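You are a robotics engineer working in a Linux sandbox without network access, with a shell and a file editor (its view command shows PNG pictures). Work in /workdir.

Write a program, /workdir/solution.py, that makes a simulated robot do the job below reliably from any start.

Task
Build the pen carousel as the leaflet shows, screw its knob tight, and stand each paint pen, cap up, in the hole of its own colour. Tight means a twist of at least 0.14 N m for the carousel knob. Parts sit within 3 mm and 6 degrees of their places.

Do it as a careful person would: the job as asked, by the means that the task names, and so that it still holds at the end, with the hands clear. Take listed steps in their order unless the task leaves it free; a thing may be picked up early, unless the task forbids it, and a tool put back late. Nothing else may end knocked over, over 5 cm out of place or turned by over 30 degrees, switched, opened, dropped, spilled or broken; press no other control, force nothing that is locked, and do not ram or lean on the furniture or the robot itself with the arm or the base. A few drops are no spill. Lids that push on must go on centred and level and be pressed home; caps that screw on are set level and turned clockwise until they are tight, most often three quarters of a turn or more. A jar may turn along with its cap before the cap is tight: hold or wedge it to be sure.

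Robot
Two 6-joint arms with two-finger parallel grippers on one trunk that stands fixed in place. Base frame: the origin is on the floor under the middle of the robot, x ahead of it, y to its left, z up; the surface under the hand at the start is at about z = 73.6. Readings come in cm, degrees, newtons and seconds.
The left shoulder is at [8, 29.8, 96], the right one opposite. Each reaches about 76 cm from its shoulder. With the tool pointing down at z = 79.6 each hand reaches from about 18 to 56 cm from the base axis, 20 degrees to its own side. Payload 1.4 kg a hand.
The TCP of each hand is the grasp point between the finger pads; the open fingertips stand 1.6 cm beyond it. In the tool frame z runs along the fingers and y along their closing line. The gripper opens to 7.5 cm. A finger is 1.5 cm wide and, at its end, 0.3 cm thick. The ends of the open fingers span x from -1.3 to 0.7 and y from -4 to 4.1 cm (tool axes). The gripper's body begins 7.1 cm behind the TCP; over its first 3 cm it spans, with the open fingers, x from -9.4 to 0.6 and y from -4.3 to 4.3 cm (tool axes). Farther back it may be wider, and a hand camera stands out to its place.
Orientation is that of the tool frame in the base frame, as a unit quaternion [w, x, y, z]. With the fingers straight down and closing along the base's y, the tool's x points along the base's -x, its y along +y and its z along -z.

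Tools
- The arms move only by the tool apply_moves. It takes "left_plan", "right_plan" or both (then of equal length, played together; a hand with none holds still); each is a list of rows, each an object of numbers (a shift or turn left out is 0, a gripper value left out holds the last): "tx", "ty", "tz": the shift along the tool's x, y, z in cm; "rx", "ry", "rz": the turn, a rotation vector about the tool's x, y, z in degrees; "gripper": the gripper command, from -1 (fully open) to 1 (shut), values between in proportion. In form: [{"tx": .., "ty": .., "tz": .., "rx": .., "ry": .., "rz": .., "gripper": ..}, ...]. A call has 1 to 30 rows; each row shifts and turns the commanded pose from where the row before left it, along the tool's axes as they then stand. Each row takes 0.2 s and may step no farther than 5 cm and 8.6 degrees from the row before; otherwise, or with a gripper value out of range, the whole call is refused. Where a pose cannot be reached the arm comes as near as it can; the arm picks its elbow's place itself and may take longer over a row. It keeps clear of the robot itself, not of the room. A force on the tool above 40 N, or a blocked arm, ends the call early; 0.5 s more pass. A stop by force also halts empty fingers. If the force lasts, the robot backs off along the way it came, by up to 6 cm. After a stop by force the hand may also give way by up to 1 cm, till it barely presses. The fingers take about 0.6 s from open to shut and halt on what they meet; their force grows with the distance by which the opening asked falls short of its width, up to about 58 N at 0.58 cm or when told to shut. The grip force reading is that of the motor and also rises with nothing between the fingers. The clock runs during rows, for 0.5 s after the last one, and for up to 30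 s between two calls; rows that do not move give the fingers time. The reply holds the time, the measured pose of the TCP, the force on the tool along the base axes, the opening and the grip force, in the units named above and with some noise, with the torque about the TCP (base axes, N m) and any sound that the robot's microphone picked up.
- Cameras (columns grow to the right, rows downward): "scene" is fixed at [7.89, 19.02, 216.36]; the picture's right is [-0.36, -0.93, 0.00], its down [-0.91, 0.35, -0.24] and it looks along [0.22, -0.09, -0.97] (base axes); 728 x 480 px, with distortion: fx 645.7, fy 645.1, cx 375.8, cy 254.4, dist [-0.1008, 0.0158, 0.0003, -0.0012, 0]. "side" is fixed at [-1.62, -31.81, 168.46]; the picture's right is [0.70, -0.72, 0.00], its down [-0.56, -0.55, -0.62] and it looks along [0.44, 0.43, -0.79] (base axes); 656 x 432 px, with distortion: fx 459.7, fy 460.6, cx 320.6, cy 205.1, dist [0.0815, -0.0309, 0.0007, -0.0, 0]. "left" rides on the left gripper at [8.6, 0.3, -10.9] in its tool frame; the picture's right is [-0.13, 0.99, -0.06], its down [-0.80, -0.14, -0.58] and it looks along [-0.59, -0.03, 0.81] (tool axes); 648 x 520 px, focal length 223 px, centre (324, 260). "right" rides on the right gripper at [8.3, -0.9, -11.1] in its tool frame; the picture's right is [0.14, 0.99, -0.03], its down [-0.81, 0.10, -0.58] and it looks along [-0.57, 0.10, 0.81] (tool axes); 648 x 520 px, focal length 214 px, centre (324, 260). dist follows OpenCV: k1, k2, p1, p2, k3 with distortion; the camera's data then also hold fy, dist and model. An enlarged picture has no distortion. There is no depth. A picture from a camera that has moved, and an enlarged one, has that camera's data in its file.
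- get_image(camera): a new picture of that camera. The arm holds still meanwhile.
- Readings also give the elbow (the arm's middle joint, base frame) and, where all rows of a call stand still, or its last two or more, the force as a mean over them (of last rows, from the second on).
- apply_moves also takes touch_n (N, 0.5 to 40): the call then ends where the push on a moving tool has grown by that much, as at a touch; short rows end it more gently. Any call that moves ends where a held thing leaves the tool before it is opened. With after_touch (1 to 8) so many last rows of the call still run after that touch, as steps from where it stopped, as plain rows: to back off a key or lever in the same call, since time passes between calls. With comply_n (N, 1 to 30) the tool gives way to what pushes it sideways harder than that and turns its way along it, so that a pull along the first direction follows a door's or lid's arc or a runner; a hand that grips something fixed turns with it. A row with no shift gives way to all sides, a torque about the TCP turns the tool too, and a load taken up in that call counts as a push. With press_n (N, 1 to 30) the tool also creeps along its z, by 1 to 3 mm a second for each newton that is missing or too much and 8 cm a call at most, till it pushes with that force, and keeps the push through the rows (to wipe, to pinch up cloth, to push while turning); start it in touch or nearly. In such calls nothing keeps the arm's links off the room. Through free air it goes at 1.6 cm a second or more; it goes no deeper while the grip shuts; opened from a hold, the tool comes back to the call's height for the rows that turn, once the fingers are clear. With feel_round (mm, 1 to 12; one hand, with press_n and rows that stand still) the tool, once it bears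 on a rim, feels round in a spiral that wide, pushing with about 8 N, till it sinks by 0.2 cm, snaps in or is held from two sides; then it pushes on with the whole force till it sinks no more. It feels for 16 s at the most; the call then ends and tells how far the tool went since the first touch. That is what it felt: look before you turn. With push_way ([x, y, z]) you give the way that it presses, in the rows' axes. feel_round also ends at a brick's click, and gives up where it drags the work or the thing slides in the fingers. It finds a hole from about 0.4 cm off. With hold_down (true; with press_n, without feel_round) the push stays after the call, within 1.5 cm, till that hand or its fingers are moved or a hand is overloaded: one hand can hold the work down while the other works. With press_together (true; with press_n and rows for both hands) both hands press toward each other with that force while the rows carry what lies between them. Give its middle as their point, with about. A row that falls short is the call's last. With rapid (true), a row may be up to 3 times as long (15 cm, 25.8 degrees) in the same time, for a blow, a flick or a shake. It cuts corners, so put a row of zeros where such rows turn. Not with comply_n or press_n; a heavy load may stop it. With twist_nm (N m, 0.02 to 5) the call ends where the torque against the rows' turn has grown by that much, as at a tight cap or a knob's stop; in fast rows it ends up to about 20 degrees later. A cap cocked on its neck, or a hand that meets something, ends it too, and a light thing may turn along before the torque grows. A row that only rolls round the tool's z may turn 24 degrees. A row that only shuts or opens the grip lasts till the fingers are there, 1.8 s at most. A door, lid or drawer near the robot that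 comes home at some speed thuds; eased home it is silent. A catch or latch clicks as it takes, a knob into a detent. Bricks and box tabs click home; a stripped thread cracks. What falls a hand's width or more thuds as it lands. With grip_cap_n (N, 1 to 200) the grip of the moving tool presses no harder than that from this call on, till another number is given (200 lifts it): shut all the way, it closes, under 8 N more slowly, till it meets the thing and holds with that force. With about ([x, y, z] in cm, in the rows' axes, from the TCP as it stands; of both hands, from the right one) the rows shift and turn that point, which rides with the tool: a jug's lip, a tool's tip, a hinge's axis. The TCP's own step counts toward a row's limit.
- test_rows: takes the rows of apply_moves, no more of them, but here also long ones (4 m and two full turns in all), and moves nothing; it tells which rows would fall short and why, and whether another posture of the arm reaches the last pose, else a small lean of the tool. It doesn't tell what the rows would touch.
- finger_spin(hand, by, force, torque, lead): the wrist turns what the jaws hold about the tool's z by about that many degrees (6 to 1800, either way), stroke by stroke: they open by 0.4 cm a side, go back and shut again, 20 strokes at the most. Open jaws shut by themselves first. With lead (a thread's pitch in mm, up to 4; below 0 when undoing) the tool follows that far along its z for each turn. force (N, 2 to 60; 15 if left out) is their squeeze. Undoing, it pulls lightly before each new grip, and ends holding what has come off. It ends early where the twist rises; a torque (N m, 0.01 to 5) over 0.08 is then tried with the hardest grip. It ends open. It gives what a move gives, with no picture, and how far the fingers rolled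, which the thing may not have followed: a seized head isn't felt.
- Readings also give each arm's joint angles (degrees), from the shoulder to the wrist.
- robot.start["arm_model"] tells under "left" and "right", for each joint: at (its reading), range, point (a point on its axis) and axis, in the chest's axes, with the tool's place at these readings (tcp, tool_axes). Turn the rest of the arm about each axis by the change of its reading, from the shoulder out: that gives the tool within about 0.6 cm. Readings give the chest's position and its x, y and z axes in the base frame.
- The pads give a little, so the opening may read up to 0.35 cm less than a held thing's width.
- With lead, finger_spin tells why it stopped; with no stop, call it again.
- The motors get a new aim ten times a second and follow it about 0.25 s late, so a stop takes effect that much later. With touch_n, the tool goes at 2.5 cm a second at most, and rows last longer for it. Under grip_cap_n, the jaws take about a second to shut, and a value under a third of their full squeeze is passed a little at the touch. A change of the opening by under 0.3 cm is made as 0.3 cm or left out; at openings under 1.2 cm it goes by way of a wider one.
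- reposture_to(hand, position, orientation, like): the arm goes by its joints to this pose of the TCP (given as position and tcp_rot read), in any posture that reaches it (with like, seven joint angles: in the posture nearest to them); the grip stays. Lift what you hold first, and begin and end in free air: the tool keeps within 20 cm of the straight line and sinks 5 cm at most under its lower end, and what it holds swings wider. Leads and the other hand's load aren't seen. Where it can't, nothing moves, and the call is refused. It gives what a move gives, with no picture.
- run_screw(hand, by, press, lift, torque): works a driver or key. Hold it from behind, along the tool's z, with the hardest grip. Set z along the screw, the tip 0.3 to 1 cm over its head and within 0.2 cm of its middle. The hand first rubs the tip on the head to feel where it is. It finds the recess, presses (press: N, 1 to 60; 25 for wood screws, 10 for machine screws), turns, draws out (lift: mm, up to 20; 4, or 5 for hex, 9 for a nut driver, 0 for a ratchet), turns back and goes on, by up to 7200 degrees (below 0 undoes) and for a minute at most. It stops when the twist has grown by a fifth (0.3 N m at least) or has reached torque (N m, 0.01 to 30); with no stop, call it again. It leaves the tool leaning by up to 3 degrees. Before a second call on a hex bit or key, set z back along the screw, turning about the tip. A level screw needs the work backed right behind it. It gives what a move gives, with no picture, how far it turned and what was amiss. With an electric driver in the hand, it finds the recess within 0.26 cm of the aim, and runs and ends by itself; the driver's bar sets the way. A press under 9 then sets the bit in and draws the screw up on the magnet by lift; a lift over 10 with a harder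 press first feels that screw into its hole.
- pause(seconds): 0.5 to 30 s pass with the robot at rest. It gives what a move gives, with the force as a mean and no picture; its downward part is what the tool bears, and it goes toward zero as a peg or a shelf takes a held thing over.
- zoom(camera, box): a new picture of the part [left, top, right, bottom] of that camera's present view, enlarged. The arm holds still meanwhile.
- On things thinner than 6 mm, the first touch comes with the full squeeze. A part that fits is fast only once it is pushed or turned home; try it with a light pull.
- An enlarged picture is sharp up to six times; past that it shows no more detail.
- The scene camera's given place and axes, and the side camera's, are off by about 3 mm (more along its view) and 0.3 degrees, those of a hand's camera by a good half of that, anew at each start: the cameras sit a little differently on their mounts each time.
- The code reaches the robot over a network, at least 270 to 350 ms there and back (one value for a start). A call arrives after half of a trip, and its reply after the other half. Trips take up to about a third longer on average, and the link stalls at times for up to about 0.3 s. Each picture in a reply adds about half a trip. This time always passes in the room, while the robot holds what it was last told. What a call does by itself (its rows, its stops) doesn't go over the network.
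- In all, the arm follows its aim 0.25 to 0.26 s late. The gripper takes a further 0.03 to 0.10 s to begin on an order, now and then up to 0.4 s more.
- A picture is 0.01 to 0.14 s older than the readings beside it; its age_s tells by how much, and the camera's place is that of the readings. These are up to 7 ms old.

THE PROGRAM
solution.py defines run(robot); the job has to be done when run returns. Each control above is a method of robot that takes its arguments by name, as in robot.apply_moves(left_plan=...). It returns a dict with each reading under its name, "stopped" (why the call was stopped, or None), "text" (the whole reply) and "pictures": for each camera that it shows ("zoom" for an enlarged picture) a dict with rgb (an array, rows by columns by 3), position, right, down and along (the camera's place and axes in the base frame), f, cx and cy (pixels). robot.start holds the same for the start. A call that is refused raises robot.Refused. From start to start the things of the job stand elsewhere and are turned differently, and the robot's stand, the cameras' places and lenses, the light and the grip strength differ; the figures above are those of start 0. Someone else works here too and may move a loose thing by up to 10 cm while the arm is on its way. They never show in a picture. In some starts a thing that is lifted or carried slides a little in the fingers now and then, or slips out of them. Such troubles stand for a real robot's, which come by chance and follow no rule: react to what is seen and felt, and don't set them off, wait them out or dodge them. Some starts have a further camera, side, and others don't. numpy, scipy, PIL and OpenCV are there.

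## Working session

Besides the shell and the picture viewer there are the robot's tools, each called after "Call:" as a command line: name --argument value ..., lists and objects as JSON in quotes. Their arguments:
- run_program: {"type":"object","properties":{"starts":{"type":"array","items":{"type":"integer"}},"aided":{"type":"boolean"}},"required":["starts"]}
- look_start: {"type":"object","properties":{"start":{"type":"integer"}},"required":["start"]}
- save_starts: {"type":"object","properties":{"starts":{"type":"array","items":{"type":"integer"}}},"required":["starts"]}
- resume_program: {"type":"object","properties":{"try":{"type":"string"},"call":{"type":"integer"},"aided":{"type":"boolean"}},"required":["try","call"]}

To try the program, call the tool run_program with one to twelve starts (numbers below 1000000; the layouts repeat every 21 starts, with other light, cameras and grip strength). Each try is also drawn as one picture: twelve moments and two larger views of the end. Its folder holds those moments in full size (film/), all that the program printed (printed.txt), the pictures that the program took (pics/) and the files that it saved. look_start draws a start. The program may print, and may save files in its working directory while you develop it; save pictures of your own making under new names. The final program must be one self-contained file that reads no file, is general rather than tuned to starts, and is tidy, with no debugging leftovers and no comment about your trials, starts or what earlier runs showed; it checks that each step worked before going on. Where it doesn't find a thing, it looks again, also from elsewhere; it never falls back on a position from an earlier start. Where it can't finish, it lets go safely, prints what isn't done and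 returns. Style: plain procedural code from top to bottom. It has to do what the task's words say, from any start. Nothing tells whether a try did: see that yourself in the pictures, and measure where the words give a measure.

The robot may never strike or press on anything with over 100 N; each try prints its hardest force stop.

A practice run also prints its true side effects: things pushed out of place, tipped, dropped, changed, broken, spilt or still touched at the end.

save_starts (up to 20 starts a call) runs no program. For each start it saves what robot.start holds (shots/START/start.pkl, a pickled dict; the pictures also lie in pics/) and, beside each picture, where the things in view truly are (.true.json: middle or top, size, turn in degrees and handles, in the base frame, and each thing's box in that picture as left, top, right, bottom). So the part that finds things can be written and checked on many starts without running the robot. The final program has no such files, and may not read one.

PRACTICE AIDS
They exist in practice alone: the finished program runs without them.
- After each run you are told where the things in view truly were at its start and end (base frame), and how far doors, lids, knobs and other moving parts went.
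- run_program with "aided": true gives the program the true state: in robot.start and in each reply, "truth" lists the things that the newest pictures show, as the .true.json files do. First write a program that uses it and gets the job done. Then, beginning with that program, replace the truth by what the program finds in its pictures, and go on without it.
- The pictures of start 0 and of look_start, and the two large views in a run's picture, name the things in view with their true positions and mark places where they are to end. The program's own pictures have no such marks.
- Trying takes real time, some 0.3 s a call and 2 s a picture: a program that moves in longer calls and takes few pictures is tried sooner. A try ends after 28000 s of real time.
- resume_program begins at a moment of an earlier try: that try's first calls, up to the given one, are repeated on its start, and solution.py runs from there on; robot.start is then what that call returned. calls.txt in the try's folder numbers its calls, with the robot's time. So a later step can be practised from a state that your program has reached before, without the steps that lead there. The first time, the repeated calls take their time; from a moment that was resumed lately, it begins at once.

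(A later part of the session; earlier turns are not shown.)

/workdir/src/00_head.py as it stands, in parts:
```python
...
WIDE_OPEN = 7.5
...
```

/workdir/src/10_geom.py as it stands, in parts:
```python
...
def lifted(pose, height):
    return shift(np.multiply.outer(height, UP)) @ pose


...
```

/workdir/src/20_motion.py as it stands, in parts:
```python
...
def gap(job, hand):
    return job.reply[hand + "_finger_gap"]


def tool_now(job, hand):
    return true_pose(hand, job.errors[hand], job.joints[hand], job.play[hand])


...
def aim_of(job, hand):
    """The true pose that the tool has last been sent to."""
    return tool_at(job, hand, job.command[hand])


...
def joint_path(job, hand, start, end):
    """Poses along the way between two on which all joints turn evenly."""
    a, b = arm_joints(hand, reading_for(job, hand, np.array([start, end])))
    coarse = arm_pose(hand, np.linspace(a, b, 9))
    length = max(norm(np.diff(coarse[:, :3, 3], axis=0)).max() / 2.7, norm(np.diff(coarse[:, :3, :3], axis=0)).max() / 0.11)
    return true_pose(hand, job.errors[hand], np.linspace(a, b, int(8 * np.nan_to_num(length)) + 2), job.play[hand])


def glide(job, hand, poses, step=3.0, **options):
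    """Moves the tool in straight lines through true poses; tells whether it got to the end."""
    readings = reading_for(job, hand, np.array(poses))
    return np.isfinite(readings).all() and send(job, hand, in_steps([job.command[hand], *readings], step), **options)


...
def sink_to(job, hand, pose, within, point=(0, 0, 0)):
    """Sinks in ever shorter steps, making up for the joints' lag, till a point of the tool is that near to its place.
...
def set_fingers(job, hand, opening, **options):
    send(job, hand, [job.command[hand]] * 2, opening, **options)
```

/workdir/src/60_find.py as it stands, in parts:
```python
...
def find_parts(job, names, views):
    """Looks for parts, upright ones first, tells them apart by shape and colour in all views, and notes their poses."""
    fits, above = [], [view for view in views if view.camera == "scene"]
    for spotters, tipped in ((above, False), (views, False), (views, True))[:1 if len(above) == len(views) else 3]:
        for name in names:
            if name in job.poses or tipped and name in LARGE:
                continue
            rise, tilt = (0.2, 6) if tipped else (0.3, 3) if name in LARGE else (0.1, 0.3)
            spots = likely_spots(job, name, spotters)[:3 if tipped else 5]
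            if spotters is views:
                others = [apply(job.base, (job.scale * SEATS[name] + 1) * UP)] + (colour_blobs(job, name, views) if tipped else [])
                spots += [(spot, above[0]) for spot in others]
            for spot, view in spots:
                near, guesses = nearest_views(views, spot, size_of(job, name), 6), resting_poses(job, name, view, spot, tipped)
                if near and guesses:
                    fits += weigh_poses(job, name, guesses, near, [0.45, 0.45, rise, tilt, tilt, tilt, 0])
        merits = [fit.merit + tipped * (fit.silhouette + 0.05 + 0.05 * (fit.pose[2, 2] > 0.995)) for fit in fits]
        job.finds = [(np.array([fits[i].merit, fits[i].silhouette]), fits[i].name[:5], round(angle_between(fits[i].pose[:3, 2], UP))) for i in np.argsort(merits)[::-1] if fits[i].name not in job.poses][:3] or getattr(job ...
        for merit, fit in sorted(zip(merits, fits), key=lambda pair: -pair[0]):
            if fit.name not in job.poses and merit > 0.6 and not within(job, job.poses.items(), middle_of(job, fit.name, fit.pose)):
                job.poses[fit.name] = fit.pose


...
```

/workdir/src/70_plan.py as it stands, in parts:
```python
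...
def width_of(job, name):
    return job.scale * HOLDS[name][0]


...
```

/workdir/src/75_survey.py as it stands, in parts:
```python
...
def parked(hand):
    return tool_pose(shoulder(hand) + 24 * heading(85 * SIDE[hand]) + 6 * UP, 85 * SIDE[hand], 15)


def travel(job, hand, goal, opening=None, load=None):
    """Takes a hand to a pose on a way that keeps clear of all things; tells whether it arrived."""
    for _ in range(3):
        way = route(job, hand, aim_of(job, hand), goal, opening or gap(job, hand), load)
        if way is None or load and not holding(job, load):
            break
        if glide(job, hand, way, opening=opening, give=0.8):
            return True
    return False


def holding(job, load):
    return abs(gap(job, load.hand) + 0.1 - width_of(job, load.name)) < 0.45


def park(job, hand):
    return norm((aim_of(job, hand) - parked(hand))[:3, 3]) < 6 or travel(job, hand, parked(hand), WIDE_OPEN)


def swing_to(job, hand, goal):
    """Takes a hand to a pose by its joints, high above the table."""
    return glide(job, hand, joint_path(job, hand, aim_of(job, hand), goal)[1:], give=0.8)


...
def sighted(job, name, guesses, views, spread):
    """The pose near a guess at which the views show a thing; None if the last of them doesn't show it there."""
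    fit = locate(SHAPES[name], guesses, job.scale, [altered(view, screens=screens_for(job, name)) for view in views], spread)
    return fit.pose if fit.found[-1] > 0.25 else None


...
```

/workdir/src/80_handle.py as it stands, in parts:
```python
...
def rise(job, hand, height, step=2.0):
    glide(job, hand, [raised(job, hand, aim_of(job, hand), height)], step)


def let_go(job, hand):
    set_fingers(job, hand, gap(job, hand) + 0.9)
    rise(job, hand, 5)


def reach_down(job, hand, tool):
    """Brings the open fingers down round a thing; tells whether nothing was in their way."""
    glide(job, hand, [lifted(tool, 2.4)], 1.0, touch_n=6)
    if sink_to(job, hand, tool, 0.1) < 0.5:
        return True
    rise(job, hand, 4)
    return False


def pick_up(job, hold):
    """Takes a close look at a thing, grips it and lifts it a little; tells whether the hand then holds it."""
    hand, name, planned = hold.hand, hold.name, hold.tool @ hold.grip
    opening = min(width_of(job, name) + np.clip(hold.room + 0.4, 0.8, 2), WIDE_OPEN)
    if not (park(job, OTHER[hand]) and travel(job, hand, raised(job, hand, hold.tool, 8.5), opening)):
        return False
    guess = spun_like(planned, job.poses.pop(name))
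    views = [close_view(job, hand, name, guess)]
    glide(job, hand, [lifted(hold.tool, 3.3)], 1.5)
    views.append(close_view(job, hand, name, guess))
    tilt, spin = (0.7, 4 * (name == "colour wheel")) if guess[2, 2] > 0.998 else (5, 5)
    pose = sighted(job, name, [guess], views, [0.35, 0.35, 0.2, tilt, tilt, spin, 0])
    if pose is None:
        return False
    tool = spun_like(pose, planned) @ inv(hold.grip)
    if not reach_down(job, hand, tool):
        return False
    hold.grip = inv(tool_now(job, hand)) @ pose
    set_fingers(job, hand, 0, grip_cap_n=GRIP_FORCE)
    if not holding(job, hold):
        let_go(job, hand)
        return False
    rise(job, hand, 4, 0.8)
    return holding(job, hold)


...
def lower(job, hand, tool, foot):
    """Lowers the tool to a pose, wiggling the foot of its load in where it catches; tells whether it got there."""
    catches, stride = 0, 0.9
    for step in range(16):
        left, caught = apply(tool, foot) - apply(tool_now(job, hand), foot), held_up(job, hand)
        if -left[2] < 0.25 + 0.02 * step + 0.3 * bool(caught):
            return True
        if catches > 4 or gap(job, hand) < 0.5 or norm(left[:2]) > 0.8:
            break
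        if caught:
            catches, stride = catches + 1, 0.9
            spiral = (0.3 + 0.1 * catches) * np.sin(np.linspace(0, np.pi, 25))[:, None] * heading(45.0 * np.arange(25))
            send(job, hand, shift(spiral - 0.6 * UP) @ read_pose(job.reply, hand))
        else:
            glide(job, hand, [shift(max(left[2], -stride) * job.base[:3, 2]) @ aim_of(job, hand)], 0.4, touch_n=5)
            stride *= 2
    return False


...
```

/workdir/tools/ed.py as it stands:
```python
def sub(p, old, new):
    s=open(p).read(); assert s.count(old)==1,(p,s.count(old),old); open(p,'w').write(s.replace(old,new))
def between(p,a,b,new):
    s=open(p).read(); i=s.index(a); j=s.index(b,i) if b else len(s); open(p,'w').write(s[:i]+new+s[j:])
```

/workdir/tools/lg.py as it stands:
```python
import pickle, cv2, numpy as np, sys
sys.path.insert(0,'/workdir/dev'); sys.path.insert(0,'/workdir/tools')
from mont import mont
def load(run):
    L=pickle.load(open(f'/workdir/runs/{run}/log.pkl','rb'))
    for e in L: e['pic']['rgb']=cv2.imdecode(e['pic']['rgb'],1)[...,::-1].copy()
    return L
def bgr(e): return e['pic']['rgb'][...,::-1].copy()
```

```bash
cd /workdir && cat src/70_plan.py src/55_parts.py src/25_gripper.py
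```

```text
# ---------------------------------------------------------------- planning

LEANS, SPINS = np.arange(-130, 131, 5.0), turn("z", np.arange(180, -180, -10.0))


def width_of(job, name):
    return job.scale * HOLDS[name][0]


def obstacles(job, without=None):
    """Balls (x, y, z, radius) that fill the things on the table and the space under them."""
    tops = [(apply(rack, job.scale * (grid(np.linspace(-7.6, 7.6, 20), np.linspace(-4.9, 4.9, 13)) + RACK_TOP * UP)), 0)
            for rack in job.racks]
    for name, pose in things(job, without):
        for _, radius, bottom, top in job.scale * SHAPES[name].tubes:
            if radius < 0.7:
                tops.append((apply(pose, np.outer(np.linspace(bottom + 0.3, top - 0.3, 16), UP)), radius))
            for ring in np.arange(radius, 0.7, -2):
                circle = ring * heading(np.arange(0, 360, (30 if ring == radius else 110) / ring))
                tops.append((apply(pose, [circle + top * UP, circle + bottom * UP]), 0))
    balls = np.vstack([np.insert(points.reshape(-1, 3), 3, radius, 1) for points, radius in tops])
    balls = (balls - np.outer(np.arange(18), [0, 0, 1, 0])[:, None]).reshape(-1, 4)
    balls = balls[np.argsort(-balls[:, 2])][:np.sum(balls[:, 2] > job.mat_z - 1)]
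    return np.float32(balls[np.unique((balls / [0.3, 0.3, 1, 0.3]).round() @ [1, 1e3, 1e6, 1e9], return_index=True)[1]])


def clearance(job, tools, opening, balls, load=None):
    """How far the gripper and its load stay from the balls at each pose, counted up to 3 cm."""
    least = np.full(len(tools), 3.0)
    for first in range(0, len(tools), 100):
        local = apply_all(np.float32(inv(tools[first:first + 100])), balls[:, :3])
        which, ball = np.nonzero((abs(local[..., 1]) < 9) & (abs(local[..., 0]) < 14) & (abs(local[..., 2] + 9) < 14))
        np.minimum.at(least, first + which, gripper_distance(local[which, ball], opening) - balls[ball, 3])
    if load:
        shape, local = SHAPES[load.name], apply_all(inv(tools @ load.grip), balls[:, :3]) / job.scale
        outside = np.maximum(norm(local[..., :2]) - shape.radius, abs(local[..., 2] - shape.height / 2) - shape.height / 2)
        least = np.minimum(least, (job.scale * outside - balls[:, 3]).min(1))
    return least


def headroom(job, tools, opening):
    """For each pose, how high the gripper stays above mat and table, and how far it strays behind or beside the mat."""
    corners, doubt = apply_all(tools, gripper_corners(opening)), 0.05 * np.maximum(-gripper_corners(opening)[:, 2], 0)
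    x, y, z = np.moveaxis(apply(inv(job.base), corners), -1, 0)
    behind, left, ahead, right = job.mat_edges
    beside = np.maximum(y - left, -y - right)
    over_table = np.max([beside, x - behind, -x - ahead], 0) > 0.15
    astray = np.maximum(x - behind - 0.4 * z, np.minimum(beside - 4, corners[..., 0] - 36))
    return (z + MAT_THICKNESS * over_table - doubt).min(-1), np.maximum(astray.max(-1), 0)


def strain(job, hand, tools, margin=1.0):
    """How awkward tool poses are for an arm; infinite where it cannot take them."""
    readings = reading_for(job, hand, tools)
    joints, room = arm_joints(hand, readings), joint_room(hand, readings)
    cost = (joints[..., 4] / 40) ** 2 + (joints[..., 5] / 80) ** 2 + np.maximum(12 - room, 0) / 5
    fine = (room > 3 * margin) & (trunk_room(readings) > 0.9 * margin) & (SIDE[hand] * joints[..., 0] > 5 * margin - 92)
    return np.where(fine, cost, np.inf)


def raised(job, hand, tool, height):
    """A pose lifted by as much of that height as the arm reaches."""
    column = lifted(tool, np.linspace(0, max(height, 0), 16))
    return column[np.cumprod(np.isfinite(strain(job, hand, column[1:], 0.3))).sum()]


def route(job, hand, start, goal, opening, load):
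    """The poses of a way up from the start, across and down to the goal that keeps clear of all things; or None."""
    balls, best, most_room = obstacles(job, load and load.name), None, 0.4
    bottoms = [min(apply(pose, gripper_corners(opening))[:, 2].min(), (pose @ load.grip)[2, 3] if load else np.inf)
               for pose in (start, goal)]
    for pull in (0, 7, 14, 21):
        for level in job.mat_z + 2.5 + job.scale * np.array([3, 7, 14, SPINDLE_TOP, 16.8, 20]):
            ends = [raised(job, hand, pose, level - bottom) for pose, bottom in zip((start, goal), bottoms)]
            across = joint_path(job, hand, *ends)
            inward = unit((shoulder(hand) - across[:, :3, 3]) * [1, 1, 0]) + 0.3 * UP
            across = shift(pull * inward * np.sin(np.linspace(0, np.pi, len(across)))[:, None]) @ across
            if np.isfinite(across).all() and np.isfinite(strain(job, hand, across[1:], 0.2)).all():
                across = in_steps([across[0], *across], 3)
                height, astray = headroom(job, across, opening)
                room = min(clearance(job, across, opening, balls, load).min(), height.min(), 2)
                room -= 0.1 * (astray.max() - astray[[0, -1]].max())
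                if room > most_room:
                    best, most_room = [across[0], *across, across[-1], goal], room
                if room > 1.9:
                    return best
    return best


def grips_for(job, name, x=-0.15, z=0.9, higher=0.0):
    """The poses of a thing in the tool, one for each lean, with its axis through the point (x, 0, z)."""
    lean = np.radians(LEANS)
    tips = np.max([(corner - x) * np.sin(lean) for corner in (-0.9, 0.6)], 0) + (1.45 - z) * np.cos(lean)
    return inv(tool_pose(np.outer(job.scale * HOLDS[name][1] + higher + tips, UP), 0, LEANS) @ shift([-x, 0, -z]))


def site_at(job, name, pose, holder=None, entry=0.0, slack=0.0):
    """A place for a thing. It slides onto or into its holder for `entry` cm, and may be let go `slack` cm early."""
    balls = obstacles(job, name)
    away = norm(balls[:, :2] - middle_of(job, name, pose)[:2])
    top = balls[away < job.scale * SHAPES[name].radius + 6, 2].max(initial=0)
    return SimpleNamespace(pose=pose, holder=holder, entry=entry, slack=slack, clear=max(top + 2.5 - pose[2, 3], 3),
                           balls=balls[away < 30])


def best_holds(job, hand, name, site, grips):
    """For each grip the best side from which to hold a thing at a site: cost, tool pose, early release and clearance."""
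    either_way = name in REVERSIBLE and not upright(site.pose)
    poses = np.vstack([pose @ SPINS for pose in [site.pose, reversed_pose(job, name, site.pose)][:1 + either_way]])
    tools, opening = poses @ inv(grips)[:, None], width_of(job, name) + 0.8
    above = np.full(tools.shape[:2], np.inf)
    within = (tools[..., 2, 2] < -0.1) & (joint_room(hand, tools) > -8)
    above[within] = strain(job, hand, lifted(tools[within], max(site.clear, 5)))
    above += ((np.degrees(np.arccos(-0.999 * tools[..., 2, 2])) - (50 if name in PENS else 35)) / 35) ** 2
    table = np.zeros(above.shape + (3,)) + [np.inf, 0, 0]
    for early in np.arange(0, site.slack + 0.1, 0.6):
        left = (above / 2 + 0.5 * early < table[..., 0].min(1, keepdims=True)) & (table[..., 2] < 1)
        trial = lifted(tools[left], early)
        room, (height, astray) = clearance(job, trial, opening, site.balls), headroom(job, trial, opening)
        cost = (above[left] + strain(job, hand, trial)) / 2 + 0.5 * early + 8 * np.maximum(1 - room, 0) ** 2 + 0.3 * astray
        cost += np.where((room > 0.05) & (height > -0.15), 10 * np.maximum(0.1 - height, 0), np.inf)
        table[left] = np.where((cost < table[left][:, 0])[:, None], np.c_[cost, 0 * room + early, room], table[left])
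    best = np.arange(len(grips)), table[..., 0].argmin(1)
    return [SimpleNamespace(name=name, hand=hand, grip=grip, tool=tool, cost=cost, early=early, room=room)
            for grip, tool, (cost, early, room) in zip(grips, tools[best], table[best])]


def wheel_hole(job, name, index):
    """A hole of the wheel, as a site for a pen."""
    wheel, depth = job.poses["colour wheel"], hole_depth(job)
    return site_at(job, name, wheel @ shift(job.scale * HOLES[index] - depth * UP), "colour wheel", depth, max(depth - 2.7, 0))


def home_sites(job, name):
    """Where a part or pen belongs; for the knob, where its thread begins."""
    if name in PENS:
        return [wheel_hole(job, name, PENS.index(name))]
    seat = THREAD_START if name == "knob" else SEATS[name]
    return [site_at(job, name, job.base @ shift(job.scale * seat * UP), "base", job.scale * (SPINDLE_TOP - seat), np.clip(12 - seat, 0, 6))]


def vacant(job, name, sites):
    feet = [job.poses[pen][:3, 3] for pen in PENS if pen != name and pen in job.poses]
    return [site for site in sites if all(norm(site.pose[:3, 3] - foot) > 1.5 for foot in feet)]


def wheel_sites(job, name):
    return vacant(job, name, [wheel_hole(job, name, index) for index in range(len(HOLES))])


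def rack_sites(job, name):
    depth = job.scale * (RACK_TOP - RACK_HOLES[0, 2])
    return vacant(job, name, [site_at(job, name, rack @ shift(hole), "rack", depth) for rack in job.racks for hole in job.scale * RACK_HOLES])


def spare_sites(job, name, lying):
    """Places where a thing can be set down for a while: standing and, if asked for, lying any way round."""
    balls, room = obstacles(job, name), size_of(job, name) + 2
    spots = [shift(spot - job.base[:3, 3]) @ job.base for spot in mat_grid(job, 7, -room).reshape(-1, 3)
             if norm(balls[:, :2] - spot[:2]).min() > room and spot[0] < job.base[0, 3] + room]
    sites = [site_at(job, name, spot) for spot in spots]
    if name in PENS:
        sites += rack_sites(job, name) + wheel_sites(job, name)
    on_side = turn("y", 90) @ shift(-job.scale * np.array([SHAPES[name].radius, 0, SHAPES[name].height / 2]))
    if spots and lying:
        sites += [site_at(job, name, RANDOM.choice(spots) @ spin @ on_side) for spin in SPINS]
    return sites


def plan_move(job, name, goals):
    """The best hand, grip and side for taking a thing to one of the goals or, failing that, to a spare site first."""
    moves, spares, source = [], None, site_at(job, name, job.poses[name])
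    spare_height = min(job.scale * (SHAPES[name].height - HOLDS[name][1]), 1.5)
    styles = [(0, {}), (2, dict(x=0.15, z=1.15)), (2, dict(x=-0.4, z=1.15)), (3, dict(higher=spare_height / 2))]
    if name in PENS and not upright(source.pose):
        styles += [(1, dict(higher=-5)), (2, dict(higher=-9.5))]

    def holds_at(site, style):
        holds = [hold for hand in SIDE for hold in best_holds(job, hand, name, site, grips_for(job, name, **style))]
        return holds, np.array([hold.cost for hold in holds])

    def putting_at(site, style):
        """The costs of setting down. A pen is steadier in a hole, but only some leans let the camera see it go in."""
        risks = 12 * (abs(LEANS - 35) > 35) if site.holder else 2 * upright(site.pose) + 0 * LEANS
        return holds_at(site, style)[1] + np.tile(risks, 2) * (name in PENS)

    usual = np.min([putting_at(goal, {}) for goal in goals], 0)
    for extra, style in styles:
        holds, taking = holds_at(source, style)
        taking += extra + RANDOM.uniform(0, job.setbacks, len(taking))
        options = [(taking + putting_at(goal, style), goal) for goal in goals]
        if min(costs.min() for costs, _ in options) > taking.min() + usual.min() + 7:
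            spares = spares or [(np.min(holds_at(site, {})[1] + usual) + 5, site) for site in spare_sites(job, name, not upright(source.pose))]
            options += [(taking + putting_at(site, style) + onward, site) for onward, site in spares if onward < np.inf]
        moves += [(costs.min(), holds[costs.argmin()], site) for costs, site in options]
        cost, hold, site = min(moves, key=lambda move: move[0])
        if cost < 7 + extra:
            break
    return (hold, site) if cost < np.inf else (None, None)


# ---------------------------------------------------------------- the parts, at their nominal size

COLOURS = ["red", "orange", "yellow", "green", "teal", "blue", "purple", "pink", "brown", "black", "grey", "white"]
PENS = [colour + " pen" for colour in COLOURS]
HOLES = 5.78 * heading(-30.0 * np.arange(12)) + 1.4 * UP
RACK_HOLES = np.array([(x, y, 0.35) for x in (-5, 0, 5) for y in (-2.5, 2.5)])
BORE, PITCH, MAT_THICKNESS = 0.55, 0.1, 1.15
SPINDLE_TOP, THREAD_START, PEN_SEAT, RACK_TOP = 15.4, 15.1, 3.2, 3.0

# The leaflet's order, and how high above the mat each part comes to rest.
SEATS = {"thrust bearing": 1.6, "pen tray": 2.6, "short spacer": 4.8, "colour wheel": 6.4, "long spacer": 9.2,
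         "nib dish": 11.8, "brass collar": 13.4, "knob": 14.4}
LARGE = ["base", "pen tray", "colour wheel"]
REVERSIBLE = ["thrust bearing", "short spacer", "long spacer", "brass collar"]


def ring_shape(radius, height):
    rims = [(radius - 0.02, 0.025), (radius - 0.02, height - 0.02), (BORE + 0.1, 0), (BORE + 0.1, height)]
    return make_shape([(BORE, radius - 0.005, 0, height)], rims)


SHAPES = {
    "base": make_shape([(0, 5.47, 0.2, 0.8), (0, 0.5, 1.6, 14.3), (0, 0.29, 14.3, SPINDLE_TOP)],
                       [(5.47, 0.2), (5.47, 0.8), (0.2, SPINDLE_TOP)]),
    "thrust bearing": make_shape([(BORE, 1.5, 0, 0.35), (BORE, 1.4, 0, 1.0), (BORE, 1.5, 0.65, 1.0)],
                                 [(1.5, 0), (1.5, 0.35), (1.5, 0.65), (1.5, 1.0), (0.63, 0), (0.63, 1.0)]),
    "pen tray": make_shape([(BORE, 7.22, 0, 0.6), (6.82, 7.22, 0.6, 1.0), (BORE, 1.4, 0.6, 2.2)],
                           [(7.14, 0.1), (7.14, 1.0), (6.82, 1.0), (6.82, 0.6), (1.4, 0.6), (1.38, 2.17), (0.53, 2.1)]),
    "short spacer": ring_shape(1.0, 1.6),
    "colour wheel": make_shape([(BORE, 7.3, 0, 1.4), (BORE, 1.4, 1.4, 2.8)],
                               [(7.3, 0), (7.3, 1.33), (2.4, 1.4), (1.4, 1.4), (1.38, 2.77), (0.53, 2.68)],
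                               [(*hole, radius) for hole in HOLES for radius in (0.85, 1.27)]),
    "long spacer": ring_shape(1.0, 2.6),
    "nib dish": make_shape([(BORE, 1.0, 0, 1.6), (2.42, 2.7, 0.8, 1.6)],
                           [(2.7, 0.8), (2.7, 1.6), (2.42, 1.6), (1.0, 1.6), (BORE + 0.1, 1.6)]),
    "brass collar": ring_shape(0.9, 1.0),
    "knob": make_shape([(0, 1.0, 0, 0.6), (0, 1.48, 0.6, 1.9), (0, 1.2, 1.9, 2.2)], [(0.98, 0), (1.45, 0.6), (1.46, 1.9), (1.2, 2.2)]),
    **dict.fromkeys(PENS, make_shape([(0, 0.606, 0, 13.5)], [(0.59, 0), (0.606, 9.5), (0.606, 12.3), (0.56, 13.5)])),
}

# The colours of the parts against the grey mat, as logarithms: brightness, red over blue, green over both.
TINTS = {"thrust bearing": (0.2, 0, -0.05), "pen tray": (0.15, 0.45, 0.05), "short spacer": (-0.85, 0, -0.05),
         "colour wheel": (0.15, 0.45, 0.05), "long spacer": (-0.85, 0, -0.05), "nib dish": (0.2, 0.05, -0.05),
         "brass collar": (-0.35, 1.0, 0.25), "knob": (-0.85, 0, -0.05)}
PEN_TINTS = np.array([(-0.38, 1.02, -0.45), (-0.17, 1.04, -0.02), (-0.12, 1.23, 0.47), (-0.44, 0.03, 0.5),
                      (-0.24, -0.89, 0.37), (-0.42, -0.94, -0.18), (-0.25, -0.35, -0.49), (0.18, 0.15, -0.36),
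                      (-0.51, 0.38, -0.06), (-0.83, -0.02, -0.04), (-0.01, -0.04, -0.04), (0.42, -0.02, -0.03)])
TINTS.update(zip(PENS, PEN_TINTS))
TOP_LIGHT = np.array([0.28, 0, 0])  # how much brighter a pen is when it lies
BAND_TINT = np.array([0.27, -0.03, -0.03])
PEN_SPOTS = np.outer([0.3, 1, 2, 3.5, 5, 6.5, 8, 9.1, 9.9, 11.9, 12.8], UP)  # the last four lie on either side of the band's ends

# Where things are held: their width between the pads, and how high above their bottom the fingers end.
HOLDS = {"thrust bearing": (3.0, 0.18), "pen tray": (2.8, 0.85), "short spacer": (2.0, 0.28), "colour wheel": (2.8, 1.62),
         "long spacer": (2.0, 0.9), "nib dish": (5.4, 0.5), "brass collar": (1.8, 0.18), "knob": (2.9, 0.7),
         **dict.fromkeys(PENS, (1.2, 11.3))}


# ---------------------------------------------------------------- the gripper's shape

def convex(corners):
    hull = ConvexHull(corners)
    return SimpleNamespace(corners=hull.points, faces=np.unique(hull.equations.round(4), axis=0))


def block(xs, ys, zs):
    return convex([(x, y, z) for x in xs for y in ys for z in zs])


def finger_piece(*cuts):
    """A piece of a finger between two cuts (z, least x, thickness), with y counted from its pad."""
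    return convex([(x, y, z) for z, back, thick in cuts for x in (back, 0.6) for y in (0, thick)])


FINGER = [finger_piece((1.5, -0.9, 0.3), (-1.5, -3.6, 0.85)), finger_piece((-1.5, -3.6, 0.85), (-5.5, -9.4, 2.6)),
          finger_piece((-5.5, -10, 2.6), (-7.1, -10, 2.6))]
HAND_BODY = [block((-9.6, 0.7), (-4.3, 4.3), (-10.5, -6.3)), block((-7.4, -1.4), (-3, 3), (-20, -10)),
             block((-2, 10.5), (-2.1, 2.1), (-14.1, -10.5))]


def gripper_corners(opening):
    finger = np.vstack([piece.corners for piece in FINGER]) + [0, opening / 2, 0]
    return np.vstack([finger, finger * [1, -1, 1]] + [piece.corners for piece in HAND_BODY])


def trunk_room(readings):
    """How far the hand stays from the robot's own trunk and shoulders."""
    balls = np.array([(x, side * y, z, radius) for side in (1, -1) for x, y, z, radius in
                      [(9.3, 0.3, -12.3, 1.8), (-0.4, 3.4, 0.1, 2.5), (-6.6, 2.6, -7.0, 5.3), (-0.7, 4.7, -5.2, 2.9)]])
    x, y, z = np.moveaxis(apply_all(readings, balls[:, :3]), -1, 0)
    trunk = norm(np.maximum(np.stack([x - 15.5, abs(y) - 42.2, abs(z - 81.25) - 4.05], -1), 0))
    shoulders = norm(np.stack([x - 5.7, abs(y) - 30, np.maximum(abs(z - 90.25) - 4.95, 0)], -1)) - 6
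    return (np.minimum(trunk, shoulders) - balls[:, 3]).min(-1)


def gripper_distance(points, opening):
    """How far points, given in the tool's axes, lie outside the gripper."""
    mirrored = np.stack([points[..., 0], np.abs(points[..., 1]) - opening / 2, points[..., 2]], -1)
    return np.min([(p @ piece.faces[:, :3].T + piece.faces[:, 3]).max(-1)
                   for p, pieces in ((mirrored, FINGER), (points, HAND_BODY)) for piece in pieces], 0)


def behind_hands(hands, eye, points):
    """Which points a gripper hides from the eye; hands are pairs of a tool pose and an opening."""
    hidden = np.zeros(len(points), bool)
    for tool, opening in hands:
        frames = [(shift([0, -opening / 2, 0]) @ np.diag([1, side, 1, 1]) @ inv(tool), FINGER) for side in (1, -1)]
        for frame, pieces in frames + [(inv(tool), HAND_BODY[:2])]:
            start, way = apply(frame, points), (eye - points) @ frame[:3, :3].T
            for piece in pieces:
                rate = way @ piece.faces[:, :3].T + 1e-12
                crossing = (0.12 - start @ piece.faces[:, :3].T - piece.faces[:, 3]) / rate
                hidden |= np.where(rate < 0, crossing, 0).max(1) < np.where(rate > 0, crossing, 1).min(1)
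    return hidden
```

```bash
cd /workdir && cat tools/ed.py tools/ev.sh tools/lg.sh tools/mv.sh; cat src/30_pictures.py | sed -n 1,124p
```

```text
def sub(p, old, new):
    s=open(p).read(); assert s.count(old)==1,(p,s.count(old),old); open(p,'w').write(s.replace(old,new))
def between(p,a,b,new):
    s=open(p).read(); i=s.index(a); j=s.index(b,i) if b else len(s); open(p,'w').write(s[:i]+new+s[j:])
#!/bin/bash
# notable events of runs
for r in "$@"; do echo "== $r"; /workdir/tools/lg.sh $r 150 | sed 's/; the commanded pose.*//' | awk '/BRING/{b=$4" "$5} /FAILED|MISSED|DROP|STUCK|UNSEEN|NO |SEARCH|twist|tight|BLOCKED|left the tool|END|survey False|blocked|tries [2-9]/{print b": "$0}'; done
#!/bin/bash
# log of a run, tidy
grep -v "!! None" /workdir/runs/$1/log.txt | sed 's/{"\(left\|right\) joints.*//; s/the force on the tool changed.*/FORCE/' | cut -c1-${2:-190}
#!/bin/bash
sed 's/{"\(left\|right\) joints.*//; s/the force on the tool changed.*/FORCE/' /workdir/runs/$1/moves.txt | awk -v a=$2 -v b=$3 '$1>=a && $1<=b' | cut -c1-200


# ---------------------------------------------------------------- pictures

def camera_pose(picture):
    pose = shift(picture["position"])
    u, _, v = np.linalg.svd(np.stack([picture[k] for k in ("right", "down", "along")], 1))
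    pose[:3, :3] = u @ v
    return pose


def camera_now(job, camera):
    return tool_now(job, camera) @ job.true_mount[camera] if camera in SIDE else job.true_mount[camera]


def take_view(job, camera, box=None):
    """A picture with all that is needed to measure in it."""
    if box is None:
        picture = job.robot.get_image(camera=camera)["pictures"][camera]
    else:
        picture = job.robot.zoom(camera=camera, box=[int(round(b)) for b in box])["pictures"]["zoom"]
    view = SimpleNamespace(camera=camera, rgb=np.ascontiguousarray(picture["rgb"]), f=picture["f"],
                           centre=np.array([picture["cx"], picture["cy"]]) - 0.5, screens=[])
    if camera in SIDE:
        view.joints = job.joints[camera] = arm_joints(camera, camera_pose(picture) @ inv(job.mount[camera]))
        view.play = job.play[camera]
    view.pose = camera_now(job, camera)
    view.hands = [(tool_now(job, hand), gap(job, hand)) for hand in SIDE]
    return view


def full_pixels(job, camera, points):
    """Where points lie in a camera's whole, distorted picture."""
    lens, local = job.lenses[camera], apply(inv(camera_now(job, camera)), points)
    flat = local[..., :2] / np.maximum(local[..., 2:], 0.1)
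    square = norm(flat)[..., None] ** 2
    k1, k2 = lens.get("dist", (0, 0))[:2]
    return lens["f"] * flat * (1 + k1 * square + k2 * square ** 2) + [lens["cx"], lens["cy"]]


def look_at(job, camera, point, radius):
    """An enlarged view of the ball round a point."""
    size = np.array(job.lenses[camera]["rgb"].shape[1::-1], float)
    axes = camera_now(job, camera)[:3, :3].T
    pixels = np.clip(full_pixels(job, camera, point + radius * np.r_[axes, -axes]), 0, size)
    span = size * np.clip((np.ptp(pixels, axis=0) / size).max(), 1 / 6, 1)
    corner = np.clip((pixels.min(0) + pixels.max(0) - span) / 2, 0, size - span)
    return take_view(job, camera, np.r_[corner, corner + span])


def project(view, points):
    """Pixel indices of points in a view."""
    local = (np.asarray(points, float) - view.pose[:3, 3]) @ view.pose[:3, :3]
    return view.f * local[..., :2] / np.maximum(local[..., 2:], 0.1) + view.centre


def rays(view, pixels):
    flat = (np.asarray(pixels, float) - view.centre) / view.f
    return unit(flat @ view.pose[:3, :2].T + view.pose[:3, 2])


def at_height(view, points, z):
    """Where the camera's rays through points meet the height z."""
    eye = view.pose[:3, 3]
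    way = np.asarray(points, float) - eye
    return eye + way * ((z - eye[2]) / way[..., 2])[..., None]


def sample(image, pixels):
    count = pixels.size // 2
    rows = np.zeros((count // 512 + 1, 512, 2), np.float32)
    rows.reshape(-1, 2)[:count] = pixels.reshape(-1, 2)
    values = cv2.remap(image, rows, None, cv2.INTER_LINEAR).reshape(512 * len(rows), -1)
    return values[:count].reshape(pixels.shape[:-1] + image.shape[2:])


def in_picture(view, pixels, margin=2):
    height, width = view.rgb.shape[:2]
    return ((pixels > margin) & (pixels < np.array([width, height]) - 1 - margin)).all(-1)


def altered(view, **changes):
    return SimpleNamespace(**{**vars(view), **changes})


def pixels_per_cm(view, point):
    return view.f / max((point - view.pose[:3, 3]) @ view.pose[:3, 2], 3)


def nearest_views(views, point, radius, count):
    """Cut-outs round a point from the views that show it largest."""
    cuts = []
    for view in sorted(views, key=lambda v: norm(v.pose[:3, 3] - point) / v.f):
        middle, half = project(view, point), (1.3 * radius + 1.5) * pixels_per_cm(view, point)
        if len(cuts) < count and in_picture(view, middle, half / 3) and not behind_hands(view.hands, view.pose[:3, 3], point[None])[0]:
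            low, high = np.maximum(middle - half, 0).astype(int), (middle + half).astype(int)
            cuts.append(altered(view, rgb=view.rgb[low[1]:high[1], low[0]:high[0]].copy(), centre=view.centre - low))
    return cuts


def grey(rgb):
    return cv2.cvtColor(rgb, cv2.COLOR_RGB2GRAY)


PLAN_CORNER, PLAN_STEP, PLAN_SIZE = np.array([12.0, -62.0]), 0.1, (700, 1440)


def plan_view(view, image, z):
    """An image of the view, redrawn as a plan of the table at height z: x along its columns, y along its rows."""
    grid = np.c_[PLAN_STEP * np.eye(3)[:, :2], np.r_[PLAN_CORNER, z] - view.pose[:3, 3]]
    lens = np.array([[view.f, 0, view.centre[0]], [0, view.f, view.centre[1]], [0, 0, 1]])
    warp = lens @ view.pose[:3, :3].T @ grid
    plan = cv2.warpPerspective(image, warp, PLAN_SIZE, flags=cv2.INTER_LINEAR | cv2.WARP_INVERSE_MAP)
    plan[warp[2, 0] * np.arange(PLAN_SIZE[0]) + warp[2, 2] < -warp[2, 1] * np.arange(PLAN_SIZE[1])[:, None]] = 0
    return plan


def from_plan(pixels, z):
    xy = PLAN_CORNER + PLAN_STEP * np.asarray(pixels, float)
    return np.concatenate([xy, np.full(xy.shape[:-1] + (1,), z)], -1)


def to_plan(points):
    return (np.asarray(points)[..., :2] - PLAN_CORNER) / PLAN_STEP
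```

```bash
cd /workdir && cat src/50_shapes.py; ls runs | tail -20; cat tools/off.py
```

```text
# ---------------------------------------------------------------- fitting turned shapes to the edges in pictures

def make_shape(tubes, rims, marks=()):
    """A turned shape: tubes (bore, radius, bottom, top), visible rims (radius, z) and circles (x, y, z, radius)."""
    points, tangents = [], []
    for *middle, radius in [(0, 0, z, radius) for radius, z in rims] + list(marks):
        angles = np.linspace(0, 360, int(np.clip(36 * radius, 20, 120)), endpoint=False)
        points.append(middle + radius * heading(angles))
        tangents.append(heading(angles + 90))
    tubes = np.array(tubes, float)
    return SimpleNamespace(tubes=tubes, points=np.vstack(points), tangents=np.vstack(tangents),
                           radius=tubes[:, 1].max(), height=tubes[:, 3].max(), pivot=tubes[:, 3].max() / 2)


def behind_shape(shape, eye, points):
    """Which points the shape hides from the eye, all in the shape's own axes."""
    bore, radius, bottom, top = (shape.tubes + [0.06, -0.06, 0.06, -0.06]).T[..., None]
    way = eye - points + 1e-9
    enter, leave = np.sort(np.clip([(z - points[:, 2]) / way[:, 2] for z in (bottom, top)], 0, 1), 0)
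    nearest = np.clip(-(points * way)[:, :2].sum(1) / norm(way[:, :2]) ** 2, enter, leave)
    off_axis = norm(points[:, :2] + np.array([nearest, enter, leave])[..., None] * way[:, :2])
    return ((leave > enter) & (off_axis[0] < radius) & (off_axis.max(0) > bore)).any(0)


def outline(shape, placed, view):
    """The shape's edge points that a view can see, in the shape's axes, and their normals in the picture."""
    eye = apply(np.linalg.inv(placed), view.pose[:3, 3])
    points, tangents = [shape.points], [shape.tangents]
    for _, radius, bottom, top in shape.tubes:
        graze = np.degrees(np.arccos(min(1, radius / norm(eye[:2]))))
        for side in (-graze, graze) if graze > 20 else ():
            points.append(radius * heading(bearing_of(eye) + side) + np.arange(bottom + 0.12, top - 0.08, 0.18)[:, None] * UP)
            tangents.append(0 * points[-1] + UP)
    points, tangents = np.vstack(points), np.vstack(tangents)
    seen = ~behind_shape(shape, eye, points) & in_picture(view, project(view, apply(placed, points)))
    points, tangents = points[seen], tangents[seen]
    world = apply(placed, points)
    seen = ~behind_hands(view.hands, view.pose[:3, 3], world)
    for other, its_place in view.screens:
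        back = np.linalg.inv(its_place)
        seen &= ~behind_shape(other, apply(back, view.pose[:3, 3]), apply(back, world))
    along = unit(project(view, apply(placed, points + 0.01 * tangents)) - project(view, world))
    return points[seen], along[seen, ::-1] * [1, -1]


def sized(pose, scale):
    return pose * [scale, scale, scale, 1]


def slopes(rgb, blur):
    """The slopes of the three colours along the columns and along the rows, with dark tones spread out."""
    image = cv2.GaussianBlur(np.sqrt(np.float32(rgb) + 8) * 20, (0, 0), blur)
    return [cv2.Sobel(image, cv2.CV_32F, *order, scale=1 / 8) for order in ((1, 0), (0, 1))]


def edge_field(view, zoom):
    """The direction of the edges in the view at a reduced size, as the cosine and sine of twice their angle."""
    across, down = slopes(cv2.resize(view.rgb, None, fx=zoom, fy=zoom, interpolation=cv2.INTER_AREA), 0.8)
    power = (across ** 2 + down ** 2).sum(2)
    power += 12 + 0.5 * cv2.dilate(power, np.ones((3, 3)))
    return 1.5 * np.dstack([(across ** 2 - down ** 2).sum(2), 2 * (across * down).sum(2)]) / power[..., None]


def doubled(normals):
    """The cosine and sine of twice the angle of each normal."""
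    nx, ny = np.moveaxis(normals, -1, 0)
    return np.stack([nx ** 2 - ny ** 2, 2 * nx * ny], -1)


def rarity(normals):
    """Weights that let the few edges of one direction count against the many of another."""
    weights = (np.exp(4 * (doubled(normals) @ doubled(normals).T - 1)).sum(1) + 2) ** -0.7
    return weights / weights.mean()


def search_shape(shape, pose, scale, views, spread):
    """Tries poses within twice the spread of a guess; gives the one that best follows the edges, and its score."""
    middle = apply(pose, UP * scale * shape.pivot)
    outlines = [outline(shape, sized(pose, scale), view) for view in views]
    best, span = np.zeros((1, 6)), 2 * np.array(spread[:6])
    for count, grain in zip((1500, 600, 400, 300), (0.22, 0.12, 0.07) if len(views) > 2 else (0.1, 0.07, 0.05, 0.04)):
        tries = RANDOM.choice(best, count) + span * RANDOM.uniform(-1, 1, (count, 6))
        moves = shift(middle + tries[:, :3]) @ turn("x", tries[:, 3]) @ turn("y", tries[:, 4]) @ turn("z", tries[:, 5]) @ shift(-middle)
        placed, scores = np.float32(moves @ sized(pose, scale)), np.zeros(count)
        for view, (points, normals) in zip(views, outlines):
            if len(points) < 8:
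                continue
            some = np.s_[::len(points) // 160 + 1]
            zoom = min(1, 1 / (grain * pixels_per_cm(view, middle)))
            lens = np.c_[zoom * view.f * np.eye(3)[:, :2], np.r_[zoom * (view.centre + 0.5) - 0.5, 1]] @ inv(view.pose)[:3]
            spots = np.float32(np.c_[points, np.ones(len(points))][some]) @ (np.float32(lens) @ placed).transpose(0, 2, 1)
            edges = sample(edge_field(view, zoom), spots[..., :2] / spots[..., 2:]).reshape(count, -1)
            wanted = doubled(normals[some]) * rarity(normals[some])[:, None]
            scores += edges @ np.float32(wanted).ravel() / max(len(wanted), 30) / len(views)
        best, span = tries[np.argsort(-scores)[:count // 50]], span / 3
    return moves[scores.argmax()] @ pose, scores.max()


def nearest_edges(gradient, pixels, normals, reach):
    """How far along each normal the best edge lies, in pixels, and how sure it is (0 to 1)."""
    steps = np.linspace(-1.3, 1.3, 2 * int(np.clip(1.5 * reach, 5, 20)) + 1) * reach
    across, down = (sample(g, pixels[:, None] + steps[:, None] * normals[:, None]) for g in gradient)
    nx, ny = normals.T[..., None, None]
    strength = norm(across * nx + down * ny)
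    before, here, after = strength[:, :-2], strength[:, 1:-1], strength[:, 2:]
    straight = here > 2.2 * norm(down * nx - across * ny)[:, 1:-1]
    sure = np.where((here > before) & (here >= after) & straight, here ** 2 / (here ** 2 + 9), 0)
    best = np.arange(len(pixels)), (sure * here ** 0.3 * np.exp(-(steps[1:-1] / reach) ** 2)).argmax(1)
    peak = (after - before)[best] / (2 * np.maximum((2 * here - before - after)[best], 1e-3))
    return steps[1:-1][best[1]] + np.clip(peak, -1, 1) * (steps[1] - steps[0]), sure[best]


def fit_shape(shape, pose, scale, views, spread, reach=0.2):
    """Pulls a shape onto the edges within reach (cm) of it.

    spread tells how far it may shift and turn along the base's axes and by which share it may grow. Each view
    may be a little off by itself. The result holds pose, scale, the length of the edges found and their share in each view.
    """
    gradients = [slopes(view.rgb, 1.0) for view in views]
    middle = apply(pose, UP * scale * shape.pivot)
    density = [pixels_per_cm(view, middle) for view in views]
    prior = (np.r_[spread, np.repeat(0.04 * np.array(density), 2)] + 1e-5) ** -2.0

    def placed(x):
        return about(middle, to_pose(x)) @ sized(pose, scale * (1 + x[6]))

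    x = np.zeros(len(prior))
    for step, window in enumerate(np.r_[reach, np.geomspace(reach, 0.035, 8), 0.035]):
        if step % 4 == 0:
            outlines = [outline(shape, placed(x), view) for view in views]
        trials = np.array([placed(x[:7] + nudged) for nudged in 1e-4 * np.eye(8, 7, -1)])
        system, pull, found, length = np.diag(prior), -prior * x, np.zeros(len(views)), 0
        for i, (view, (points, normals)) in enumerate(zip(views, outlines)):
            if len(points) < 8:
                continue
            pixels = project(view, points @ trials[:, :3, :3].transpose(0, 2, 1) + trials[:, None, :3, 3])
            width = max(window * density[i], 1.6)
            miss, sure = nearest_edges(gradients[i], pixels[0] + x[7 + 2 * i:9 + 2 * i], normals, width)
            sure *= np.maximum(1 - (miss / (1.3 * width)) ** 2, 0) ** 2
            rates = np.zeros((len(points), len(x)))
            rates[:, :7] = 1e4 * ((pixels[1:] - pixels[0]) * normals).sum(2).T
            rates[:, 7 + 2 * i:9 + 2 * i] = normals
            system += rates.T * sure @ rates / width ** 2
            pull += rates.T * sure @ miss / width ** 2
            found[i] = sure.sum() / max(len(points), 30)
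            distinct = np.unique(np.round(pixels[0] / (0.15 * density[i])) @ [1, 1j], return_index=True)[1]
            length += 0.15 * (sure[distinct] > 0.3) @ rarity(normals[distinct])
        x += np.linalg.solve(system, pull)
    return SimpleNamespace(pose=about(middle, to_pose(x)) @ pose, scale=scale * (1 + x[6]), found=found, length=length,
                           doubt=np.sqrt(np.diag(np.linalg.inv(system))[:7]), offsets=x[7:].reshape(-1, 2))


def locate(shape, guesses, scale, views, spread):
    """Searches round each guessed pose and fits the shape at the best find."""
    pose, score = max((search_shape(shape, guess, scale, views, spread) for guess in guesses), key=lambda found: found[1])
    fit = fit_shape(shape, pose, scale, views, spread, 0.15)
    fit.score = score
    return fit
S24
S25
S26
S27
S28
S29
S30
S31
S32
S33
S34
S35
S36
S37
S38
S39
S40
partref.pkl
penref.pkl
penref2.pkl
import sys,glob,time,pickle; sys.path.insert(0,'/workdir/tools')
import numpy as np
from lg import load,mont
np.set_printoptions(precision=2, suppress=True, linewidth=200)
for _f in sorted(glob.glob('/workdir/src/[0-8]*.py')): exec(compile(open(_f).read(),_f,'exec'))
from scipy.spatial.transform import Rotation
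def rpose(h,r):
    q=r[h+'_tcp_rot'];P=shift(r[h+'_position']);P[:3,:3]=Rotation.from_quat(list(q[1:])+[q[0]]).as_matrix();return P
def survey_data(i,calibrated=True):
    L=load(f'S{i}');job=SimpleNamespace(mount={'scene':camera_pose(L[0]['pic'])},z=75.,scale=1.)
    for h in SIDE:
        M=[inv(rpose(h,e['read']))@camera_pose(e['pic']) for e in L if e['cam']==h and e['tag']=='cal']
        job.mount[h]=M[0]@to_pose(np.mean([to_six(inv(M[0])@m) for m in M],0))
    V=[];last={'left':75,'right':-75};play={}
    for e in L[1:]:
        c=e['pic'];v=SimpleNamespace(camera=e['cam'],rgb=c['rgb'],pose=camera_pose(c),f=c['f'],centre=np.array([c['cx'],c['cy']])-.5,tag=e['tag'],hands=[],screens=[])
        if v.camera in SIDE:
            h=v.camera;v.joints=arm_joints(h,v.pose@inv(job.mount[h]))
            if e['tag']=='cal': play[h]=np.sign(v.joints[0]-last[h]);last[h]=v.joints[0]
            v.play=play[h]
        V.append(v)
    T={t['name']:t for t in L[0]['truth']}
    if calibrated:
        u=pickle.load(open(f'/workdir/runs/S{i}/cal.pkl','rb'))
        for v,p in zip(V,view_poses(job,V,u)):
            v.pose=p
            if v.camera in SIDE: v.hands=[(p@inv(job.mount[v.camera]),7.5)]
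        job.errors=dict(zip(SIDE,u[:-6].reshape(2,-1)))
    return job,V,T
def views_of(run):
    V=[]
    with open(f'/workdir/runs/{run}/views.pkl','rb') as f:
        try:
            for _ in range(100000):
                d=pickle.load(f);d['rgb']=cv2.imdecode(d['rgb'],1)[...,::-1].copy();d.setdefault('screens',[]);V.append(SimpleNamespace(**d))
        except EOFError: pass
    return V
def B(v): return v.rgb[...,::-1].copy()
def rectify(v,P,a,b,ra,rb,k=40,off=(0,0,0),gamma=0.6):
    A,Bb=np.meshgrid(np.arange(ra[0],ra[1],1/k),np.arange(rb[0],rb[1],1/k))
    pts=np.zeros(A.shape+(3,))+off;pts[...,a]=A;pts[...,b]=Bb
    im=np.uint8(255*(sample(B(v),project(v,apply(P,pts)))/255.)**gamma)
    for x in range(ra[0],ra[1]):
        cv2.putText(im,str(x),(int((x-ra[0])*k),10),0,.4,(0,0,255),1)
        for y in range(rb[0],rb[1]): cv2.circle(im,(int((x-ra[0])*k),int((y-rb[0])*k)),3 if x==y==0 else 1,(0,0,255),-1)
    for y in range(rb[0],rb[1]): cv2.putText(im,str(y),(0,int((y-rb[0])*k)+4),0,.4,(0,0,255),1)
    return im
def draw(v,shape,pose,scale=1.,im=None,off=0,col=(0,0,255),screens=()):
    im=B(v) if im is None else im
    p,n=outline(shape,sized(pose,scale),altered(v,screens=list(screens) or v.screens))
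    for u in project(v,apply(sized(pose,scale),p))+off: cv2.circle(im,(int(u[0]*16),int(u[1]*16)),18,col,-1,cv2.LINE_AA,4)
    return im
def tri(obs):
    A=np.zeros((3,3));b=np.zeros(3)
    for v,u in obs:
        w=rays(v,u);M=np.eye(3)-np.outer(w,w);A+=M;b+=M@v.pose[:3,3]
    p=np.linalg.solve(A,b);return p,np.array([norm(project(v,p)-u) for v,u in obs])
def in_tool(view, tool):
    w = SimpleNamespace(**vars(view)); w.pose = inv(tool) @ view.pose; w.hands = [(inv(tool) @ t, g) for t, g in view.hands]; return w
def job_at(run,call=None,name=None):
    with open(f'/workdir/runs/{run}/cps.pkl','rb') as f:
        for _ in range(1000):
            d,c,n=pickle.load(f)
            if c==call or n==name: return SimpleNamespace(**d,lenses=pickle.load(open(f'/workdir/runs/{run}/lenses.pkl','rb')),reply={'left_finger_gap':4,'right_finger_gap':4})
```

```bash
cd /workdir && cat > /tmp/e.py <<'EOF'
import sys; sys.path.insert(0,'tools')
from ed import *
import re
p='src/60_find.py'
s=open(p).read(); s=''.join(l for l in s.splitlines(True) if 'job.finds' not in l); open(p,'w').write(s)

p='src/75_survey.py'
sub(p,'''        if way is None or load and not holding(job, load):''','''        if way is None or load and not holding(job, hand):''')
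sub(p,'''def holding(job, load):
    return abs(gap(job, load.hand) + 0.1 - width_of(job, load.name)) < 0.45


''','')
sub(p,'''travel(job, hand, parked(hand), WIDE_OPEN)''','''travel(job, hand, parked(hand))''')
sub(p,'''    """Takes a hand to a pose by its joints, high above the table."""
    return glide(job, hand, joint_path(job, hand, aim_of(job, hand), goal)[1:], give=0.8)''','''    """Takes an empty hand to a pose by its joints, high above the table."""
    return glide(job, hand, joint_path(job, hand, aim_of(job, hand), goal)[1:], opening=WIDE_OPEN, give=0.8)''')
sub(p,'''    return fit.pose if fit.found[-1] > 0.25 else None''','''    return fit.pose if fit.found[-1] > (0.22 if name == "colour wheel" else 0.33) else None''')

p='src/20_motion.py'
sub(p,'''def tool_now(job, hand):''','''def holding(job, hand):
    """Whether there still is something between fingers that were told to shut."""
    return gap(job, hand) > 0.5


def tool_now(job, hand):''')

p='src/80_handle.py'
sub(p,'''def let_go(job, hand):
    set_fingers(job, hand, gap(job, hand) + 0.9)''','''def let_go(job, hand, wider=0.9):
    set_fingers(job, hand, gap(job, hand) + wider)''')
between(p,'def reach_down','def pick_up','''def reach_down(job, hand, tool):
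    """Brings the open fingers down round a thing; tells whether nothing was in their way."""
    for height in (2, 4):
        glide(job, hand, [lifted(tool, 2.4)], 1.0, touch_n=6)
        if sink_to(job, hand, tool, 0.1) < 0.5:
            return True
        rise(job, hand, height)
    return False


''')
sub(p,'''    if not holding(job, hold):
        let_go(job, hand)
        return False
    rise(job, hand, 4, 0.8)
    return holding(job, hold)''','''    if abs(gap(job, hand) + 0.1 - width_of(job, name)) > 0.45:
        let_go(job, hand)
        return False
    rise(job, hand, 4, 0.8)
    return holding(job, hand)''')
sub(p,'''catches > 4 or gap(job, hand) < 0.5 or''','''catches > 4 or not holding(job, hand) or''')
EOF
python3 /tmp/e.py; tools/lg.sh 020/42 170 2>/dev/null | head -5; ls runs/020*
```

```text
runs/020_start42:
calls.txt
cps.pkl
film
film.png
hang.txt
lenses.pkl
log.txt
moves.txt
pics
printed.txt
solution.py
views.pkl

runs/020_start50:
calls.txt
cps.pkl
film
film.png
hang.txt
lenses.pkl
log.txt
moves.txt
pics
printed.txt
solution.py
views.pkl
```

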